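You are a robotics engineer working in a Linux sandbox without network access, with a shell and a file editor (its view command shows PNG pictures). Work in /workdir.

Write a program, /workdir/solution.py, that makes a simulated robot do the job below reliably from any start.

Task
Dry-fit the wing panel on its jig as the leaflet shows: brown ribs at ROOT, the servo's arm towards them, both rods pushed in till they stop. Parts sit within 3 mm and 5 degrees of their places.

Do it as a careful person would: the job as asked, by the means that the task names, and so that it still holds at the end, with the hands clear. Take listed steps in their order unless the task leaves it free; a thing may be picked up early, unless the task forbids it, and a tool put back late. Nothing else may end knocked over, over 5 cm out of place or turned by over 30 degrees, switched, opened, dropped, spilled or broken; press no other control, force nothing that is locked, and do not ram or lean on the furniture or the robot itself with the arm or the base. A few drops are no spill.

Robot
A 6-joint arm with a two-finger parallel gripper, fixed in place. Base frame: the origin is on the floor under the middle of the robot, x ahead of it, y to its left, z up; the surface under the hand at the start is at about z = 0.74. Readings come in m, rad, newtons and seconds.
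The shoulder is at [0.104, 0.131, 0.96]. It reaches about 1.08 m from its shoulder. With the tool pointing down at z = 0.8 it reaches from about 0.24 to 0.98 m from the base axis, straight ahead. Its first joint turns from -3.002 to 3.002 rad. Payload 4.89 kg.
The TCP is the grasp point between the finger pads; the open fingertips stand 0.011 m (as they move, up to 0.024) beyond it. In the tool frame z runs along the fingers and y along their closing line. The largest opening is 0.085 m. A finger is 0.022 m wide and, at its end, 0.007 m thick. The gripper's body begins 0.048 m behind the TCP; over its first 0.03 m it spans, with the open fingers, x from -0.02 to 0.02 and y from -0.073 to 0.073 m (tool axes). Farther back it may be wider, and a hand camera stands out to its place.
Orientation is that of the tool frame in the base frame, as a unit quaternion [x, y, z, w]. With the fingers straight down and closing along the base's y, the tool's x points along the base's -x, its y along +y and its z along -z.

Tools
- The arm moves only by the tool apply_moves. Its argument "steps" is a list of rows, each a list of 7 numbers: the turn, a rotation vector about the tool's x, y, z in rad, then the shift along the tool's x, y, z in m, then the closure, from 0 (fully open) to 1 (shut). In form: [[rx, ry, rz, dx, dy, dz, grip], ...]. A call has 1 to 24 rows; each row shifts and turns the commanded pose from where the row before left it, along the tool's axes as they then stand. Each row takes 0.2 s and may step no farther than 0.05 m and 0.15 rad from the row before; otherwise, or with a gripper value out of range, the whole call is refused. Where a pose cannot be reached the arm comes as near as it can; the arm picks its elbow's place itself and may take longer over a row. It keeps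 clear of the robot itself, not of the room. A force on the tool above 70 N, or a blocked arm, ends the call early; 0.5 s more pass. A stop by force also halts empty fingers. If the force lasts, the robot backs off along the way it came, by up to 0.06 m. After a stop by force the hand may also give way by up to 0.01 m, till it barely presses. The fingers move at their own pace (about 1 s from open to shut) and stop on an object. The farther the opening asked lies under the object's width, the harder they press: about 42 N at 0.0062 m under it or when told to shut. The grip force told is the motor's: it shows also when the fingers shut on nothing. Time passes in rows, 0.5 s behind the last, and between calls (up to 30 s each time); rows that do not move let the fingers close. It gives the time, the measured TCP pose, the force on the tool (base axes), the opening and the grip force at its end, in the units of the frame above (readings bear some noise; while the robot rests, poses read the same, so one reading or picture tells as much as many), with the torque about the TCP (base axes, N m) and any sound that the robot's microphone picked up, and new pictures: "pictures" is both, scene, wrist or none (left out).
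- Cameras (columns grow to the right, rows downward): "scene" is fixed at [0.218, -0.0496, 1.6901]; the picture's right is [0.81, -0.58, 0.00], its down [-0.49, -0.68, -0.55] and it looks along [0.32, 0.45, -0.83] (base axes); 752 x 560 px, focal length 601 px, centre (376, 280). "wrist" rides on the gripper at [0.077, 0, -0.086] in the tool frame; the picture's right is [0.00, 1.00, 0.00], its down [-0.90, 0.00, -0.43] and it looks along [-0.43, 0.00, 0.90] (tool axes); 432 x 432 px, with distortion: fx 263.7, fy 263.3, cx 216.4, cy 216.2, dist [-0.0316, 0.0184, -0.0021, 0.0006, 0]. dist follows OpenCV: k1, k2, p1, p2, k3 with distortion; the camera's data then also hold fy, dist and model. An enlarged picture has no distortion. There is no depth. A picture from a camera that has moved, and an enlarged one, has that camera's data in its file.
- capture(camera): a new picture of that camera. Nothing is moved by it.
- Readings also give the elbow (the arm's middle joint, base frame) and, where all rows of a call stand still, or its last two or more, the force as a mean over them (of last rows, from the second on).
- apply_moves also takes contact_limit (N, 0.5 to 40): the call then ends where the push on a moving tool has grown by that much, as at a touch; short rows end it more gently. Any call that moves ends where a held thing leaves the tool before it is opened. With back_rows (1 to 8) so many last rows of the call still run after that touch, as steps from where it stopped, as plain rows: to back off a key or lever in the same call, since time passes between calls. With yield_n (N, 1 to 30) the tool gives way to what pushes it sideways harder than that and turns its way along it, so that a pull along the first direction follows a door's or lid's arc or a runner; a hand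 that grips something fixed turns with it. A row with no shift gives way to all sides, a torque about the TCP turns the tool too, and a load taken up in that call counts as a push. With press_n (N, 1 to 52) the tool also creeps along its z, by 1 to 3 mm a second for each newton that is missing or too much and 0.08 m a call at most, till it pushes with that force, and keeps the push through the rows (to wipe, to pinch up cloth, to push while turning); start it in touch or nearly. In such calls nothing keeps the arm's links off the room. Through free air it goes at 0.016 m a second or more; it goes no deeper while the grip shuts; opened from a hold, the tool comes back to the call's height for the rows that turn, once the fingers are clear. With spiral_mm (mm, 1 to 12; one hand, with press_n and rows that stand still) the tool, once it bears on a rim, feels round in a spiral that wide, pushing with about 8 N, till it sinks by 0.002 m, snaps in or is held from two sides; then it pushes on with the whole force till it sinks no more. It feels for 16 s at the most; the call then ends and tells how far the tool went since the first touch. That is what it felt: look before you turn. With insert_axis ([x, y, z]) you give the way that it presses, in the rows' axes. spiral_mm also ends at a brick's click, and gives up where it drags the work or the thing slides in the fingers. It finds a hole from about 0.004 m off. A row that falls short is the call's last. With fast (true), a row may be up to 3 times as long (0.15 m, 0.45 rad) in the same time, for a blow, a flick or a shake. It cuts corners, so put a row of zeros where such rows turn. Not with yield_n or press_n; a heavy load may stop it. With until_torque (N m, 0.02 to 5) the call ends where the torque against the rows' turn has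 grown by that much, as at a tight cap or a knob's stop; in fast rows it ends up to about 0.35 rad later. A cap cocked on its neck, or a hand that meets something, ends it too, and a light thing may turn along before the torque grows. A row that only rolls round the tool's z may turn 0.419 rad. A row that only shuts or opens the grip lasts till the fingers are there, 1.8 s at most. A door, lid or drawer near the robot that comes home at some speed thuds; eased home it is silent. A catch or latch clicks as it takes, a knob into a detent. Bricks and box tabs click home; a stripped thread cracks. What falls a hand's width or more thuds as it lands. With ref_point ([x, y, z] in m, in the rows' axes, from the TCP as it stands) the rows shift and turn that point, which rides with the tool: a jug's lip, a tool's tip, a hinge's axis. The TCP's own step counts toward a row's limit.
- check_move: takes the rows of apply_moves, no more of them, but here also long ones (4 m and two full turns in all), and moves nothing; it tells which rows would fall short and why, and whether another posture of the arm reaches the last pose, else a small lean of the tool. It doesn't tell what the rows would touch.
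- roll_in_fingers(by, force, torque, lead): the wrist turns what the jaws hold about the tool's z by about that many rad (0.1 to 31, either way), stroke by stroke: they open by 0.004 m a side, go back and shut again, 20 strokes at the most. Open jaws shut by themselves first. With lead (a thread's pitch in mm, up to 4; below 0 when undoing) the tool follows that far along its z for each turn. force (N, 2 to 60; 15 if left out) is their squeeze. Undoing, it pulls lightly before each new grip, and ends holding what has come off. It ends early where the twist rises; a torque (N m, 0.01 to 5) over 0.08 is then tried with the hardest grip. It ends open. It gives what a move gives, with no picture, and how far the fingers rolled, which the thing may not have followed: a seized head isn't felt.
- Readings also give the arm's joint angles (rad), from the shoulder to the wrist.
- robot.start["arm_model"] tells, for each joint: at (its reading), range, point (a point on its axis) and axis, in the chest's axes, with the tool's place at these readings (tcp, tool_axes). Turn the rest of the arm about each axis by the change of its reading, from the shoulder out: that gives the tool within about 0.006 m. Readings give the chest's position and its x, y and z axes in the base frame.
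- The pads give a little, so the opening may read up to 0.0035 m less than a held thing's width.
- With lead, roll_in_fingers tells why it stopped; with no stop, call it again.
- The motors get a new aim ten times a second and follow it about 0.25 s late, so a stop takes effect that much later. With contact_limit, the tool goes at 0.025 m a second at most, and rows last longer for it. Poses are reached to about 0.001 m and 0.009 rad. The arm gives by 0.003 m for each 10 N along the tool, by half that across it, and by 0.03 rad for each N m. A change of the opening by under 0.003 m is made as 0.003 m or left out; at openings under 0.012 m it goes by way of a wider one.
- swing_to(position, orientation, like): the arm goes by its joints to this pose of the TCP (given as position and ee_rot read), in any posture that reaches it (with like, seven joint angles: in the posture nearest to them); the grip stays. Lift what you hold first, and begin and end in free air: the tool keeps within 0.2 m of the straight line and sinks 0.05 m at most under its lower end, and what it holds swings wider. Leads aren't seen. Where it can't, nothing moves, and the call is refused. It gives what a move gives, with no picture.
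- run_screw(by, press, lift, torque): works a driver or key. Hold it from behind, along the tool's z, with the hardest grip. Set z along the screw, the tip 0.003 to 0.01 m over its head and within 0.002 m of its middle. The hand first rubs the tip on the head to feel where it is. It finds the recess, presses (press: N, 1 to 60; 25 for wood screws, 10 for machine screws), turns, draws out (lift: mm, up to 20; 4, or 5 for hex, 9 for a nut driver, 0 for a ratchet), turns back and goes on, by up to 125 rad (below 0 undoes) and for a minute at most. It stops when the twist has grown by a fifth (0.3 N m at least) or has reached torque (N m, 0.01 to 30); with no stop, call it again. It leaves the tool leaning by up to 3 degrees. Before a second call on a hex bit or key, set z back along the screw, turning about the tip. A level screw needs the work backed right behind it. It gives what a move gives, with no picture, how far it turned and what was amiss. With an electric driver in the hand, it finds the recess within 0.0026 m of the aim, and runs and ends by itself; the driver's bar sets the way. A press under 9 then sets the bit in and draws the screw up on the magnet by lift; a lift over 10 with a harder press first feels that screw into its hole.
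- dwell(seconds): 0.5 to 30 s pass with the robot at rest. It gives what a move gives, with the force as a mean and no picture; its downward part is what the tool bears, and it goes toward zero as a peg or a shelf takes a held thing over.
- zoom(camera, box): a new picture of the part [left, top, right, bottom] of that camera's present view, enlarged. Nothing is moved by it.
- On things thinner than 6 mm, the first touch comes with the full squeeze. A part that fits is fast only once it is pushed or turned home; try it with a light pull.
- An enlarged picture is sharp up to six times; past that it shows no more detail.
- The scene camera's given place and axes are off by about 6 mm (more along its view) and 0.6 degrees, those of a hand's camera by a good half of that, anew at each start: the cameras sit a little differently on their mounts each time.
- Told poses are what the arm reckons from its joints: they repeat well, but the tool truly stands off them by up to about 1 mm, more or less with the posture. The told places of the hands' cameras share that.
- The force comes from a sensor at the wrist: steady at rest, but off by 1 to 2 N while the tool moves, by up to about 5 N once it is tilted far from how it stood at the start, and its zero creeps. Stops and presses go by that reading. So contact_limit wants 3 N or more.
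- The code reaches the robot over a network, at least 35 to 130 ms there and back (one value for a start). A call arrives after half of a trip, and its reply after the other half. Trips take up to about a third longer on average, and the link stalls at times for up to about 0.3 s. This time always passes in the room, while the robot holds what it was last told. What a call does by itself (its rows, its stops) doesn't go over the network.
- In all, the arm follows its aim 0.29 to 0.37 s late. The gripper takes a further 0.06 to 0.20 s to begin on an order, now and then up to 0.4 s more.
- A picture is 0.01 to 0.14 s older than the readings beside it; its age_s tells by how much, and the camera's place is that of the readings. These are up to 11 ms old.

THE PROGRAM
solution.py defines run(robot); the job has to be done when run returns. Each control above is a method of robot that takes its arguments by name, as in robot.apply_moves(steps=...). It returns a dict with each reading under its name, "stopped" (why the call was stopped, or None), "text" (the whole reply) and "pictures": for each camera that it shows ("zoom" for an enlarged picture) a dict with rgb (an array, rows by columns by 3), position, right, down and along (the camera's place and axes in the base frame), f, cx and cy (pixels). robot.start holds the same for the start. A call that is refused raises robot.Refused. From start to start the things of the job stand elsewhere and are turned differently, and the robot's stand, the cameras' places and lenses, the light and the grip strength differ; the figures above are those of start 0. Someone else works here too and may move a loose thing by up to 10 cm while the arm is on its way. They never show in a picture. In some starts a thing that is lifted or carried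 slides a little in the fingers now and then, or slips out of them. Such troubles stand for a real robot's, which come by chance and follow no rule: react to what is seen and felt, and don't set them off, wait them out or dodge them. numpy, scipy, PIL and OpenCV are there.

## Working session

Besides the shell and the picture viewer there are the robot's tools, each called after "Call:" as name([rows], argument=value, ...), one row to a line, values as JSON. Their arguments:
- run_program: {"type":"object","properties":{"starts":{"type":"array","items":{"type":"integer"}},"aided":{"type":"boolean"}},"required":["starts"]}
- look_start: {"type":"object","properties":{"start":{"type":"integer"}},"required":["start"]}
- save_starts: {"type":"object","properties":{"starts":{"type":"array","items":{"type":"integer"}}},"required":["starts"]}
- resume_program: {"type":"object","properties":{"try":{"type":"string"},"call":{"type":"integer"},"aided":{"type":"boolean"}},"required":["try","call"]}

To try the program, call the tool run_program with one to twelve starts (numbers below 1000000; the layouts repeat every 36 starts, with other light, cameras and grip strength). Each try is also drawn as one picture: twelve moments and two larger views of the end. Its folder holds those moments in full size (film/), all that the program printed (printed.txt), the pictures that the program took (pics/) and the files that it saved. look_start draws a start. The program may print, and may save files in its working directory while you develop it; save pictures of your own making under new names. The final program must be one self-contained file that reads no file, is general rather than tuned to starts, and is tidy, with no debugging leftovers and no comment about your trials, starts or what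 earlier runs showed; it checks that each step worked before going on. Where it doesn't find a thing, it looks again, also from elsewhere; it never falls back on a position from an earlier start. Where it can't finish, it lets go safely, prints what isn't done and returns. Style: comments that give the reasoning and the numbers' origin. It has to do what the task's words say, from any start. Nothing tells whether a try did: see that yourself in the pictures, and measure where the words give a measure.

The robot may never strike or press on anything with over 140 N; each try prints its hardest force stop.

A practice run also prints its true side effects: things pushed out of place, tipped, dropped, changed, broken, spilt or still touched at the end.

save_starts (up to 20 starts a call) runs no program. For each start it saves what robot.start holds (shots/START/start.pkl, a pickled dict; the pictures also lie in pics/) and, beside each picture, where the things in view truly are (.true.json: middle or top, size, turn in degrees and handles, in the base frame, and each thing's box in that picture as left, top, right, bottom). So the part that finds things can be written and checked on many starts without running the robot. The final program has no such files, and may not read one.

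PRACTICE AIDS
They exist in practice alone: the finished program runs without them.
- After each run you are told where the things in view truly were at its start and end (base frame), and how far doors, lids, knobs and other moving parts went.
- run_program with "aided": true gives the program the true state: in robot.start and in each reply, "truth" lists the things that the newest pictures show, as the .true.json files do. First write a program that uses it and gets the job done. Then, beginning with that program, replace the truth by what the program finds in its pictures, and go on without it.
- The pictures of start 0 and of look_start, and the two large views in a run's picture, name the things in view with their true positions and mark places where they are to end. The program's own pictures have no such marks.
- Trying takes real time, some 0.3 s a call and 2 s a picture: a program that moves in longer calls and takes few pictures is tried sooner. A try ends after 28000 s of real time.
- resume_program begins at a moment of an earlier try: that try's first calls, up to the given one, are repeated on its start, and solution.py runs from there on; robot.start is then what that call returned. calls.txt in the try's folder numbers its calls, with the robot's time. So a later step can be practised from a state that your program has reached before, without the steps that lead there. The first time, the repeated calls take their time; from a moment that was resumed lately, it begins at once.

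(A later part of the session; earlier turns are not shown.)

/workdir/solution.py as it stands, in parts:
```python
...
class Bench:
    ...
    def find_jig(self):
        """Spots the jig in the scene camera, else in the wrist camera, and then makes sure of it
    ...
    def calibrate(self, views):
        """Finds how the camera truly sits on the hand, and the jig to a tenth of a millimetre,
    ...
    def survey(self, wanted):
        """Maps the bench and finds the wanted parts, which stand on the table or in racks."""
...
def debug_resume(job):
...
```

```bash
cd /workdir; sed -n 321,640p src/70_job.py; cat dev/dbg.py; cat dev/build.sh
```

```text
            """The lies that the hand can give it by leaning along the pads, most upright first."""
            lies = [frame((turn("y", degrees) @ DOWN @ held)[:3, :3]) for degrees in range(-60, 61, 6)]
            return sorted(lies, key=lambda lie: -lie[2, 2])

        def surcharge(grip):
            if small:       # let go within 50 degrees of upright, it falls on its foot
                return max(np.degrees(np.arccos(min(pitched(inverse(grip.tool))[0][2, 2], 1))) - 50, 0) / 2
            return 50 * (flat and not grip.balanced)

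        grip = choose_grip(self.bench, part, surcharge=surcharge)
        if grip is None:
            self.make_room(part)
            return
        lie = part.lie
        if not self.take(part, grip):
            self.park()
        elif flat and grip.balanced:
            self.stand_up()
        else:
            self.park(*pitched(self.held) if small else [lie])
        self.let_go()

    # Fitting ---------------------------------------------------------------------------------

    def height_over(self, place):
        left = self.offsets(place)[1][:, 2].max()
        debug("down", 0, left)
        return left

    def press_in(self, place):
        """Lowers the held part until it touches, and works it past a rim. Returns how high it
        then stands over its place."""
        hand, kind = self.hand, self.part.kind
        hand.move(shift(z=-kind.entry - 7) @ hand.aim, stride=1, contact_limit=4)
        left = self.height_over(place)
        if not 1.8 < left < kind.entry + 1:
            return left
        # The slots' bevels need some 8 N to push the arm aside. A strip that stands on a rim is
        # mostly askew, which no spiral mends.
        if kind.solid.size[0] < 300:
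            debug("SPIRAL")
            hand.feel_down(2, 10)
        else:
            hand.move(shift(z=-left - 6) @ hand.aim, stride=1, contact_limit=10)
        return self.height_over(place)

    def set_down(self, place):
        """Lowers the held part into its place. Where it lands on a rim, it is lifted and tried
        again a little to one side."""
        hand, bench, kind = self.hand, self.bench, self.part.kind
        over = shift(z=kind.entry + 2.5) @ place
        # Under this height it stands between its guides, and can be let go and looked at.
        guided = min(0.55 * kind.entry, 4.5)
        self.carry_to(bench.jig @ shift(z=8) @ over)
        self.sight((4, 8, 12), 1.12)
        # Each landing on a rim also tips it a little in the fingers, so the tries are few.
        for along, across in ((0, 0), (0.3, 0), (0, 0.5), (0, -0.5)):
            self.line_up(over @ shift(along, across), (0.35, 0.35, 1.5), (2, -2, 5))
            start = hand.aim
            left = self.press_in(place)
            if left > guided:
                # It may be home all the same, and hang lower in the fingers than was thought.
                self.sight([left] if left < 12 else [], 1.03)
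                left = self.height_over(place)
            if left < guided:
                self.part.let_in = True
                self.let_go()
                return
            hand.move(shift(z=(start - hand.aim)[2, 3]) @ hand.aim, stride=5)
        self.in_doubt = True
        raise Mishap(f"the {kind.name} will not go into its place")

    def thread(self, place):
        """Threads the held rod through the brown ribs as far as the fingers can follow."""
        hand, bench, part = self.hand, self.bench, self.part
        forward, before = bench.jig[:3, 1], shift(y=-ROD_START) @ place
        self.carry_to(bench.jig @ shift(z=8) @ before)
        self.sight()
        # A rod's height in the fingers is the least sure, so most of the tries vary that.
        for x, z in ((0, 0), (0, -0.8), (0, 0.8), (0, -1.8), (1, 0), (-1, 0), (0, 2), (0, -2.8)):
            self.line_up(shift(x, 0, z) @ before, (0.45, 1.5, 0.6), (2, -5, 2))
            start = hand.aim
            stop = hand.move(shift(*(ROD_START - ROD_LEFT) * forward) @ start, stride=1.5, contact_limit=5)
            gone = (hand.pose - start)[:3, 3] @ forward
            debug("thread", stop and stop[:40], hand.force, gone)
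            self.offsets(place)
            if carry(inverse(bench.jig), part.middle)[1] > place[1, 3] - ROD_LEFT - 8:
                self.let_go()
                return
            hand.move(shift(*-gone * forward) @ hand.aim, stride=4)
        self.in_doubt = True
        raise Mishap(f"the {part.kind.name} will not go through the holes")

    def shortfall(self, part, place):
        """How far the part lies short of its place, on the way from ROOT to TIP."""
        return (carry(place, part.kind.solid.middle) - carry(inverse(self.bench.jig), part.middle))[1]

    def push_home(self, part, place):
        """Pushes the part's tail with the side of the shut fingers: a rod until it stops, and a
        top spar just to its place, since it would tilt the tip plate."""
        hand, bench, kind = self.hand, self.bench, part.kind
        forward, left = bench.jig[:3, 1], self.shortfall(part, place)
        x, y, z = carry(place, kind.solid.middle)
        # The fingers are 22 mm wide, and start 8 mm behind the tail. Behind a top spar they
        # have to stay over the slotted spar.
        home = y - kind.solid.size[0] / 2 - 11
        tips = bench.jig @ shift(x, home - left - 8, z - (5 if kind.rod else 2))
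        behind = min([tips @ turn("z", way) @ DOWN @ shift(z=-fingertip(0)) for way in (-90, 90)],
                     key=lambda pose: abs(posture(pose)[1] - posture(hand.aim)[1]))
        hand.open_to(0)
        bench.go(shift(z=20) @ behind, behind[2, 3] + 60)
        if hand.move(behind, stride=2, contact_limit=4):
            raise Mishap(f"the fingers met something behind the {kind.name}")
        stop = hand.move(shift(*(8 + left + 5 * kind.rod) * forward) @ behind, stride=1, contact_limit=5)
        debug("push", stop and stop[:40], hand.force, carry(inverse(bench.jig), hand.pose[:3, 3]))
        short = home - carry(inverse(bench.jig), hand.pose[:3, 3])[1]
        part.pose = bench.jig @ shift(y=-short) @ place
        part.let_in = bool(stop) and abs(short) < 3
        back = shift(*-8 * forward) @ hand.aim
        hand.move(back, shift(z=45) @ back, stride=10)

    def misfit(self, part, place):
        """How far the part's ends are off their places along the jig's axes, at most."""
        kind = part.kind
        pose = inverse(self.bench.jig) @ part.pose
        ends = kind.solid.middle + np.outer((-0.5, 0.5), (kind.solid.size[0], 0, 0))
        if not kind.rod and pose[2, 2] < np.cos(np.radians(8)):
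            return np.full(3, np.inf)
        return min((np.abs(carry(pose, way) - carry(place, ends)).max(0)
                    for way in [ends, ends[::-1]][:1 + kind.symmetric]), key=max)

    def seated(self, part, place):
        """Whether the part is in its place. The task allows 3 mm, of which some is kept for the
        error of the look. A rod's nose is hidden and white hardly shows on the jig, so such parts
        must also have been felt to go home."""
        if part.kind.rod:
            return part.let_in and (self.misfit(part, place) < (2.5, 5, 3)).all()
        # Nothing but friction holds a top spar lengthwise.
        if part.kind.name == "top spar" and self.shortfall(part, place) > 1.3:
            return False
        return (part.let_in or not part.kind.white) and self.misfit(part, place).max() < 2.2

    def advance(self, part, place):
        """Takes the next step that brings the part to its place."""
        bench, kind = self.bench, part.kind
        misfit = self.misfit(part, place)
        if (kind.rod and (misfit < (3, 60, 4)).all() or kind.name == "top spar"
                and (misfit < (2.2, 20, 2.2)).all() and self.shortfall(part, place) > 0):
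            self.push_home(part, place)
            return
        places = [place, place @ turn("z", 180)] if kind.symmetric else [place]
        goals = [bench.jig @ shift(y=-ROD_LEFT * kind.rod) @ way for way in places]
        # Which way round a white part lies shows for sure only on the table.
        ready = part.upright and (bench.off_jig(part, 0) or not kind.white)
        grip = choose_grip(bench, part, goals) if ready else None
        if grip is None:
            self.lay_ready(part)
            return
        place = places[[goal is grip.goal for goal in goals].index(True)]
        if not self.take(part, grip):
            raise Mishap(f"the {kind.name} sits askew between the fingers")
        if kind.rod:
            self.thread(place)
            self.push_home(part, place)
        else:
            self.set_down(place)

    # The whole ---------------------------------------------------------------------------------

    def fetch(self, kind):
        """The handiest loose part of the kind, as a close look now shows it."""
        bench = self.bench
        loose = [part for part in bench.parts if part.kind is kind and part.place is None]
        # The one last handled comes first. What can't be taken time and again may be no part at
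        # all, so another is looked for before that one gets its next turn.
        part = min(loose, default=None, key=lambda part: (
            part.snags // 4, part is not self.last, not part.upright, np.linalg.norm(part.middle - bench.jig[:3, 3])))
        if part is None:
            return bench.find(kind)
        if part.snags // 4 > part.searches:
            part.searches += 1
            with contextlib.suppress(Lost):
                return bench.find(kind)
        if part.edges and bench.confirm(part):
            return part
        bench.parts.remove(part)
        # If it doesn't turn up now, it may when its like have been taken away.
        with contextlib.suppress(*[Lost] * (len(loose) > 1)):
            return bench.find(kind, part)
        return self.fetch(kind)

    def free_hand(self):
        """After a mishap: lays down what is held, and rises clear."""
        hand = self.hand
        with contextlib.suppress(Trouble):
            if self.part:
                self.check_hold()
                self.park(self.part.lie)
        if self.part:
            self.let_go()
        hand.move(shift(z=max(self.bench.table + 110 - hand.aim[2, 3], 0)) @ hand.aim, stride=15)

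    def audit(self):
        """Looks again at the fitted parts, and for missing ones. Parts that a later part crosses
        are held by it."""
        bench = self.bench
        fitted = [part for _, place in self.steps for part in bench.parts if part.place is place]
        outlines = [carry(part.place, part.kind.solid.extremes)[:, :2] for part in fitted]
        for k, (part, outline) in enumerate(zip(fitted, outlines)):
            if not any((later.min(0) < outline.max(0) - 2).all() and (later.max(0) > outline.min(0) + 2).all()
                       for later in outlines[k + 1:]):
                if not (bench.confirm(part) and self.seated(part, part.place)):
                    debug("AUDIT", part.kind.name, self.misfit(part, part.place))
                    part.place = None
        for kind in self.missed:
            if sum(part.kind is kind for part in bench.parts) < len(kind.places):
                with contextlib.suppress(Lost):
                    bench.find(kind)
        self.in_doubt = False

    def left_to_do(self):
        """The kinds and places that are still to be fitted, in the leaflet's order."""
        return [(kind, place) for kind, place in self.steps
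                if not any(part.place is place for part in self.bench.parts)]

    def work_on(self, kind, place):
        """Looks at a part, and either finds it in its place or takes the next step with it."""
        bench = self.bench
        try:
            part = self.last = self.fetch(kind)
        except Lost:
            if kind in self.missed:
                raise
            # It may lie under a fitted part that it has upset in its fall.
            self.audit()
            self.missed.add(kind)
            self.in_doubt = True
            return
        debug("seen", self.hand.robot.n, carry(inverse(self.bench.jig), part.middle).round(1), "h%d tilt %d" % (heading(part.bearing), np.degrees(np.arccos(part.pose[2, 2]))), part.edges, part.colour, "mis %.1f" % self.misfit(part, place).max(), seen_truth(self.hand, part))
        debug_dump(self.bench)
        if self.seated(part, place):
            part.place = place
            return
        part.let_in = False
        # A mishap may have upset what was fitted before. That shows once the jig is clear.
        clear = bench.off_jig(part, 30)
        if clear and self.in_doubt:
            self.audit()
        elif not (clear and self.lay_aside(part, lambda other: not bench.off_jig(other, 0))):
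            self.advance(part, place)

    def assemble(self):
        """Fits part after part until a last look finds nothing amiss."""
        tries = collections.Counter()
        while self.left_to_do() or self.in_doubt:
            kind, place = (self.left_to_do() or self.steps)[0]
            if not tries[id(place)]: debug("=====", kind.name, self.hand.robot.n)
            tries[id(place)] += 1
            if tries[id(place)] > 30:
                raise Trouble(f"the {kind.name} could not be fitted")
            try:
                if self.left_to_do():
                    self.work_on(kind, place)
                    self.in_doubt |= not self.left_to_do()
                else:
                    self.audit()
            except Mishap as mishap:
                if str(mishap) not in self.mishaps:
                    print(f"Trying again: {mishap}.")
                self.mishaps.add(str(mishap))
                debug("MISHAP", mishap)
                self.free_hand()

    def withdraw(self):
        """Leaves the hand open and well over everything."""
        hand = self.hand
        if self.bench.clutter:
            self.free_hand()
            with contextlib.suppress(Mishap):
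                self.bench.hover(self.bench.jig @ shift(-60, 0, 250) @ DOWN)
        hand.open_to(FULL_GAP)


def run(robot):
    robot = Counting(robot)  # debug
    job = Job(robot)
    try:
        if not debug_resume(job):
            job.bench.calibrate(job.bench.find_jig())
            job.bench.survey([kind for kind, _ in job.steps])
        job.assemble()
        print("The wing panel is dry-fitted.")
    except (Trouble, robot.Refused) as trouble:
        debug("TROUBLE", trouble)
        print(f"Stopped: {trouble}. Not fitted: {', '.join(kind.name for kind, _ in job.left_to_do())}.")
    job.withdraw()
    debug_end(job)
import pickle,time,os,gzip
np.set_printoptions(precision=2,suppress=True,linewidth=200)
def debug(*a):
    with open('log.txt','a') as f: print(*[('%.2f'%x if isinstance(x,float) else x) for x in a],file=f)
class Counting:
    def __init__(s,r): s.r=r; s.n=s.used=0; s.limit=200 if r.start['time_s']>0 else 1700; s.truth=None; s.start=r.start; s.Refused=r.Refused
    def __getattr__(s,k):
        f=getattr(s.r,k)
        def g(**a):
            s.n+=1; s.used+=1
            if s.used==s.limit: raise Trouble('call limit')
            r=f(**a)
            if r.get('truth') is not None and k in('capture','zoom'): s.truth=r['truth']
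            if 'position' in r and k not in('capture','zoom'):
                with open('moves.txt','a') as o: print(s.n,k,len(a.get('steps',[])),{x:y for x,y in a.items() if x!='steps'},'t=%.1f'%r['time_s'],np.array(r['position'])*1000,'gap %.1f'%(1000*r['finger_gap']),'F',np.array(r['force']),'T',np.array(r['wrist_torque']),r['stopped'] or '',*[l for l in r['text'].split('\n') if 'sound' in l.lower()],file=o)
            return r
        return g
def seen_truth(hand,part):
    T=hand.robot.truth
    if not T: return ''
    T=T['things'] if isinstance(T,dict) else T
    T=[t for t in T if 'centre' in t]
    if not T: return ''
    t=min(T,key=lambda t:np.linalg.norm(np.array(t['centre'])*1000-part.middle))
    return 'TRUE %s %s yaw %s tilt %s'%(t['name'][:8],np.array(t['centre'])*1000-part.middle,t.get('yaw'),t.get('tilt'))
def dump(bench,name):
    h=bench.hand; r=h.robot; h.robot=None; rd=h.reading; h.reading={k:v for k,v in rd.items() if k!='pictures'}
    pickle.dump(dict(jig=bench.jig,mount=h.mount_error,white=h.white,tt=h.table_tint,aim=h.aim,closure=h.closure,
        clutter=dict(bench.clutter.__dict__,heights=bench.clutter.heights.astype(np.int16)),
        parts=[(p.kind.name,p.pose,p.edges,p.colour,p.place,p.let_in) for p in bench.parts]),gzip.open(name,'wb',1))
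    h.robot=r; h.reading=rd
def debug_plan(plan,c):
    cv2.imwrite('plan.png',np.hstack([np.clip(plan.rgb[...,::-1],0,255),np.dstack([np.clip(c.heights+40*c.racks,0,255),np.clip(c.heights,0,255),np.clip(c.heights+60*~c.bare,0,255)])]).astype(np.uint8))
def debug_truth(hand,*parts):
    T=hand.robot.truth
    if not T: return
    T=T['things'] if isinstance(T,dict) else T
    T=[t for t in T if 'centre' in t]
    if not T: return
    t=min(T,key=lambda t:np.linalg.norm(np.array(t['centre'])*1000-parts[0].middle))
    debug('truth',hand.robot.n,t['name'],*[(np.array(t['centre'])*1000-p.middle)@parts[0].pose[:3,:3] for p in parts],t.get('yaw'),t.get('tilt'))
def debug_held(hand,kind,pose):
    T=hand.robot.truth
    if not T: return
    T=T['things'] if isinstance(T,dict) else T
    T=[t for t in T if 'centre' in t]
    t=min(T,key=lambda t:np.linalg.norm(np.array(t['centre'])*1000-carry(pose,kind.solid.middle)))
    with open('held.pk','ab') as f: pickle.dump((hand.robot.n,kind.name,pose,t),f)

def debug_dump(bench): dump(bench,'s%d.pkl'%bench.hand.robot.n)

def restore(job,name):
    d=pickle.load((gzip.open if open(name,'rb').read(1)==b'\x1f' else open)(name,'rb')); b=job.bench; h=job.hand; K=job.K={k.name:k for k,_ in job.steps}
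    b.jig=d['jig']; h.mount_error=d['mount']; h.white=d['white']; h.table_tint=d['tt']; h.aim=d['aim']; h.closure=d['closure']
    b.clutter=Clutter.__new__(Clutter); b.clutter.__dict__=d['clutter']; b.clutter.__dict__.setdefault('wall',b.jig[0,3]+410)
    def place(k,p): return None if p is None else min(k.places,key=lambda q:np.linalg.norm((q-p)[:3,3]))
    b.parts=[Part(K[a[0]],*a[1:4],0.5,place(K[a[0]],a[4]),a[5] if len(a)>5 else a[4] is not None) for a in d['parts']]
def debug_resume(job):
    import glob,re,shutil
    robot=job.hand.robot; t=robot.start['time_s']
    if not t>0: return False
    best=None
    for d in sorted(glob.glob('/workdir/runs/*'))[::-1]:
        if not os.path.exists(d+'/moves.txt') or not os.path.exists(d+'/calls.txt'): continue
        for l in open(d+'/moves.txt'):
            m=re.search(r't=(\S+) \[(.*?)\]',l)
            if abs(float(m[1])-t)<3:
                e=abs(float(m[1])-t)+np.abs(np.array(m[2].split(),float)-job.hand.pose[:3,3]).max()
                fs=[f for f in glob.glob(d+'/s*.pkl') if int(f.split('/s')[-1][:-4])<=int(l.split()[0])]
                if fs and (best is None or e<best[0]): best=(e,d,int(l.split()[0]),max(fs,key=lambda f:int(f.split('/s')[-1][:-4])))
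    e,d,robot.n,name=best; restore(job,name); debug('resumed',e,name,robot.n)
    n=int(name.split('/s')[-1][:-4]); job.hand.aim=job.hand.pose; job.hand.closure=float(np.clip(1-job.hand.gap/85.2,0,1))
    m=re.search(r'seen %d \[(.*?)\]'%n,open(d+'/log.txt').read()); mid=carry(job.bench.jig,np.array(m[1].split(),float))
    job.last=min(job.bench.parts,key=lambda p:np.linalg.norm(p.middle-mid))
    if job.hand.gap<1.5:
        job.last.edges=0; job.in_doubt=True; job.last.pose=shift(*job.hand.pose[:3,3]-(0,0,45))@turn('z',heading(job.hand.pose)+180)@shift(*-job.last.kind.solid.middle)
    count=int(open('/workdir/dev/resume.txt').read().split()[0])
    if count: job.steps=job.steps[:len(job.steps)-len(job.left_to_do())+count]
    debug('=====','resumed'); return True
def debug_end(job):
    h=job.hand; h.picture(); T=h.robot.truth
    if not T: return
    T=T['things'] if isinstance(T,dict) else T
    for t in T:
        if 'centre' in t: debug('END',t['name'],carry(inverse(job.bench.jig),np.array(t['centre'])*1000).round(1),t.get('yaw'),'tilt',t.get('tilt'))
#!/bin/bash
# build.sh [extra files...]: concatenates src/*.py (+ extras) into solution.py
cd /workdir; cat src/[0-9]*.py "$@" > solution.py; python3 -m py_compile solution.py
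```

```bash
cd /workdir; cat dev/ed.py; python3 -m black --version; python3 -m pyflakes --version; python3 -m pylint --version; python3 -m pycodestyle --version; cp -r src /tmp/src_062
cat > dev/strip.py <<'E'
"""Writes the final solution.py: src without the debugging lines."""
import glob,re,sys,ast
text=''.join(open(f).read() for f in sorted(glob.glob('/workdir/src/[0-9]*.py')))
text=text.replace('''        if not debug_resume(job):
            job.bench.calibrate(job.bench.find_jig())
            job.bench.survey([kind for kind, _ in job.steps])
''','''        job.bench.calibrate(job.bench.find_jig())
        job.bench.survey([kind for kind, _ in job.steps])
''')
lines=[l for l in text.split('\n') if 'debug' not in l]
text='\n'.join(lines).rstrip('\n')+'\n'
ast.parse(text)
open(sys.argv[1] if len(sys.argv)>1 else '/workdir/solution.py','w').write(text)
E
python3 dev/strip.py /tmp/final.py; awk '{n=length($0); if(n>100)a++; if(n>105)b++; if(n>110)c++; if(n>120)d++} END{print NR,a,b,c,d}' /tmp/final.py; awk 'length($0)>100{print NR": "$0}' /tmp/final.py
```

```text
def sub(f,a,b):
    f='/workdir/'+f; s=open(f).read(); assert s.count(a)==1,(f,a,s.count(a)); open(f,'w').write(s.replace(a,b))
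2242 96 52 25 4
228:     return Solid(piece(back, (-STRIP_END, STRIP_END)) + [c for xs in ends for c in piece(front, xs)], 5)
244:     return Solid([box((-12, 12), (-15, 15), (0, 11)), box((-9.6, 9.6), (-9, 9), (11, 11.05)), arm], 2)
258:     for x, width in ((LEADING_LINE, 14), (SPAR_LINES[0], 4), (SPAR_LINES[1], 4), (TRAILING_LINE, 13)):
310:         self.pieces = np.array_split(core[np.argsort(core[:, 0])], 1 + int(self.solid.size[0] / 100))
335:         rolls = [turn("x", side * degrees) for side in (-1, 1) for degrees in (30, 60, 120, 150) if self.sides]
415:                         depths=(diameter / 2 + 8, diameter - 0.8), stations=(-23, 0, 23), symmetric=True))
458:         return carry(self.bearing, np.linspace((-0.5, 0, 0), (0.5, 0, 0), 20) * self.kind.solid.size)
574:         x, y = np.moveaxis(np.clip(local[..., :2] / np.maximum(local[..., 2:], 1), -1.5, 1.5), -1, 0)
684:         plain = [shift(-retreat) @ pose @ turn("z", -twist) for pose, twist in zip((start, end), twists)]
691:         self.reading = self.robot.apply_moves(steps=[[0.0] * 6 + [self.closure]] * 2, spiral_mm=width,
692:                                               press_n=force, insert_axis=(-self.pose[2, :3]).tolist())
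786:     change = np.linalg.norm(marks.shifted(marks.profiles, 1) - marks.shifted(marks.profiles, -1), axis=2)
854:             trust = weights * total / (total + 0.15) * np.minimum(strengths.max(1) * 2, 1) / (1.5 + blur) ** 2
878:     return best * sigmas, Evidence(share(best), found @ crossing / max(crossing.sum(), 1), len(found))
929:             return cv2.blur(picture, [2 * int(side / self.pitch / 2) + 1 for side in (along, across)])
978:     sigmas = np.repeat([spread[0], np.radians(spread[1]), mount_spread[0], np.radians(mount_spread[1])], 3)
1003:             views = [likeness(view, colours).mean() for view in tints if 3 * len(view) > max(map(len, tints))]
1022:     near = [other for other in known if np.linalg.norm(other.axis[:, None] - part.axis, axis=2).min() < 80]
1044:         part = Part(kind, pose, evidence.share, colour_share(kind, pose, pictures, bodies), evidence.crossing)
1046:         matches.append((max(evidence.surplus, 1e-3 * part.edges) * part.colour * (1.15 if part.upright else 1), part))
1048:     return next((part for merit, part in matches if merit > 0.55 * matches[0][0] and likely(part)), matches[0][1])
1058:     axis = carry(part.pose, solid.middle + np.outer(2 * np.arange(steps + 50) - steps - 49, (1, 0, 0)))
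1061:         votes += picture.sees(axis, bodies) * (likeness(picture.tints(axis), part.kind.colours_at(part.pose)) - 0.4)
1072:     match = best_match(kind, [part.pose], pictures, (2, 1.5, 3, 2, 1.5, 0.5 + 200 / kind.solid.size[0]), bodies)
1080:             poses = [shift(*middle.middle - carry(pose, kind.solid.middle)) @ pose for pose in poses]
1102:     image = likeness(pictures[0].owner.tint(cv2.GaussianBlur(plan.rgb, (0, 0), 0.7)), colours) * allowed
1104:     spots = [shift(x, y, plan.z - 7) @ turn("z", degrees) for strength, x, y, degrees in bars if strength > 0.18]
1111:     matches += [best_match(kind, kind.laid(spot, lies), pictures, (4, 3, 7, 3, 2, 1 + 150 / size[0]))
1140:         self.wall = plan.points[0, self.bare.mean(0) > 0.1, 0].max()    # where the bench ends behind
1145:         # Leaflets are the only things behind the jig and the ribs' rack that fill a square of 60 mm.
1147:         filled = self.filtered(filled & (plan.points[..., 0] > jig[0, 3] + 130), cv2.MORPH_DILATE, 60)
1150:         rim = np.abs(plan.points[..., 1] - plan.points[..., 1].mean()) > len(self.bare) * self.pitch / 2 - 30
1152:         self.paper = self.filtered(self.leaflet | (plan.points[..., 0] > self.wall), cv2.MORPH_DILATE, 14) > 0
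1158:         return cv2.morphologyEx(image.astype(np.uint8), operation, np.ones([int(width / self.pitch)] * 2))
1191:         return part.kind.rod and self.at(self.racks, part.axis).mean() > 0.8 and not self.in_cradle(part.middle)
1197:         beyond = (np.abs(points[:, 1] - self.low[1] - half) > half + 80) | (points[:, 0] > self.wall - 15)
1211:         """How high whatever stands under each of the points may be: a part may have hidden a rack."""
1212:         return self.table + np.maximum(18 * ~self.at(self.bare, points), self.at(self.heights, points))
1303:         for x, y, z, yaw, pitch in ((-10, 0, 170, 0, 0), (-10, 0, 130, 12, 10), (-10, 0, 110, 35, 22),
1304:                                     (0, -20, 100, 90, 0), (0, -40, 100, 90, -25), (-20, 0, 100, -20, -20),
1311:         spots = carry(self.jig, [(x, y, 0) for x in range(-60, 61, 20) for y in range(-132, 133, 44)])
1312:         ring = carry(self.jig, [(x, y, -BOARD[2]) for x in (-180, -150, -120, 125) for y in range(-160, 161, 20)])
1350:             matches = [match for kind in +missing for match in sightings(kind, upright, pictures, plan, clutter)]
1366:             beside = [Part(kind, shift(*across * gone.bearing[:3, 1]) @ gone.pose) for across in (0, -12, 12)]
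1381:             matches = sorted((match for match in matches if promise[match] > 0.04), key=promise.get, reverse=True)
1401:             if (reachable(pose, 25) and np.hypot(*pose[:2, 3]) > 300 and points[:, 2].min() > self.table + 75
1441:                              likely=lambda guess: not self.sunk(guess) and self.fall(guess, part) < 3)
1445:             if (not match.sure or match.ends < 0.1 or self.sunk(match) or self.clutter.explains(match)
1468:             most = (points[:, 2] - self.clutter.tops(points)).min() - 4 * self.clutter.in_cradle(part.middle)
1473:             while (depth < most and solid.clearance(half(carry(inverse(part.pose), rims + (0, 0, depth))), 1) >= 1
1474:                    and all(other.clearance(carry(inverse(pose), points - (0, 0, depth)), 1) >= 1 for other, pose in others)):
1498:         on_map = self.clutter.at(self.clutter.bare, points) | (points[:, 0] < self.clutter.low[0] + 30)
1505:         return (np.abs(carry(inverse(self.jig), part.axis)[:, :2]) > np.divide(BOARD[:2], 2) + margin).any(1).all()
1511:         """Ground frames on bare table in front of the jig, with room for the part and the fingers."""
1513:         patch = np.array([(x, y, 0) for x in np.linspace(-half, half, 30) for y in range(-40, 41, 8)])
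1551:                 yield from grips_at(part, bearing, station, between, abs(station - centre) / 12 + way / 45)
1557:     rim = between[np.abs(between[:, 1] - between[:, 1].mean()) > 0.3 * np.ptp(between[:, 1]), 2].max(initial=bottom)
1564:     for (rank, depth), flip, pitch, side in itertools.product(enumerate(depths), (0, 180), pitches, sides):
1579:     """Poses at which the shut gripper's tips bear on the part's top, nearest to its middle first."""
1581:     under_tips = np.array(list(itertools.product((-9, 0, 9), range(-6, 7, 2), np.arange(-30, 30, 0.5))))
1582:     for station, way in itertools.product(sorted(part.kind.stations, key=abs)[:9], (0, 180, 90, 270)):
1587:             if gripper.clearance(carry(shift(z=4) @ inverse(pose) @ part.pose, solid.points), 3) > 1.5:
1599:     for solid, place in [(JIG, bench.jig), *bench.bodies(points[points[:, 2] < pose[2, 3] + 50], but=part)]:
1620:     others = np.vstack([carry(inverse(pose) @ place, solid.points) for solid, place in bench.around(part)])
1640:         cost, grip.opening = min((crowding(bench, part, pose, gap) + (grip.width + 12 - gap) / 4, gap)
1643:             costs = [crowding(bench, part, goal @ grip.tool, grip.release) + abs(posture(goal @ grip.tool)[1]) / 200
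1681:         match = best_match(kind, [part.pose], [hand.picture()], (0.5, 0.7, 0.4, 1, 0.2, 0.3), bench.around(part))
1683:             raise self.snag(part, part.squared @ grip.approach, f"the {kind.name} is no longer where it was")
1690:             raise self.snag(part, pose, f"the fingers met something on their way down to the {kind.name}")
1732:         hanging = max(-(np.vstack([load, hand.gripper(hand.gap).points]) @ tool[2, :3]).min() for tool in tools)
1736:         top = max([bench.jig[2, 3] + 14, *[carry(at, body.extremes)[:, 2].max() for body, at in near]])
1751:         slid = [best_match(kind, [shift(z=-slide) @ pose], [picture], (1, 0.2, 1.2, 0.5, 1, 0.2)) for slide in slides]
1752:         best = max([match, *slid], key=lambda other: other.edges * (margin if other is match else 1))
1763:         jig, score = fit_jig(bench.jig, [picture], (0.25, 0.04), bench.bodies(carry(bench.jig, JIG.extremes)))
1799:         """A pose over bare table for the held part, in the first of the lies that the hand can give it."""
1846:             self.held = foot @ turn("z", 180 * (self.held[0, 0] > 0)) @ inverse(DOWN) @ shift(-station)
1864:         stop = hand.move(touch, shift(*way) @ touch, stride=max(0.9, np.linalg.norm(way) / 20), press_n=4, contact_limit=12)
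1878:         ground = shift(z=bench.table - part.ground[2, 3]) @ part.ground @ turn("z", 0 if forward else 180)
1884:         start = min([ground @ shift(0, edge - gap / 2, top) @ turn("z", way) @ DOWN @ shift(z=-fingertip(gap))
1899:         round it or, failing that, as far as it will slide. The pads grip it better than the bench."""
1903:         plumb = [grip for grip in grips_on(part) if (part.squared @ grip.approach)[:3, 2] @ part.bearing[:3, 2] < -0.999]
1908:             return (passed[:, 0].min() > bench.clutter.low[0] - 60 and not bench.clutter.hits(passed)
1915:             costs = [grip.cost + crowding(bench, part, pose, grip.width + 12) + wariness(part, pose, grip.width + 12)
1920:         bearings = np.add.outer([heading(bench.jig), heading(part.bearing)], (0, 90, 180, 270)).ravel()
1921:         ways = [carry(turn("z", degrees), (length, 0, 0)) for length in (10, 22, 45, 90) for degrees in bearings]
1923:             if all(np.isfinite(crowding(bench, part, shift(*share * way) @ press, 0)) for share in (0, 0.5, 1)):
1945:         """Lays aside a part that stands within a finger's room (14 mm), or else drags the part clear."""
1947:         if not self.lay_aside(part, lambda other: other.kind.solid.clearance(carry(inverse(other.pose), points), 14) < 14):
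1960:             lies = [frame((turn("y", degrees) @ DOWN @ held)[:3, :3]) for degrees in range(-60, 61, 6)]
1965:                 return max(np.degrees(np.arccos(min(pitched(inverse(grip.tool))[0][2, 2], 1))) - 50, 0) / 2
2039:             stop = hand.move(shift(*(ROD_START - ROD_LEFT) * forward) @ start, stride=1.5, contact_limit=5)
2051:         return (carry(place, part.kind.solid.middle) - carry(inverse(self.bench.jig), part.middle))[1]
2069:         stop = hand.move(shift(*(8 + left + 5 * kind.rod) * forward) @ behind, stride=1, contact_limit=5)
2131:             part.snags // 4, part is not self.last, not part.upright, np.linalg.norm(part.middle - bench.jig[:3, 3])))
2164:             if not any((later.min(0) < outline.max(0) - 2).all() and (later.max(0) > outline.min(0) + 2).all()
2241:         print(f"Stopped: {trouble}. Not fitted: {', '.join(kind.name for kind, _ in job.left_to_do())}.")
python3.13: No module named black
python3.13: No module named pyflakes
python3.13: No module named pylint
python3.13: No module named pycodestyle
```

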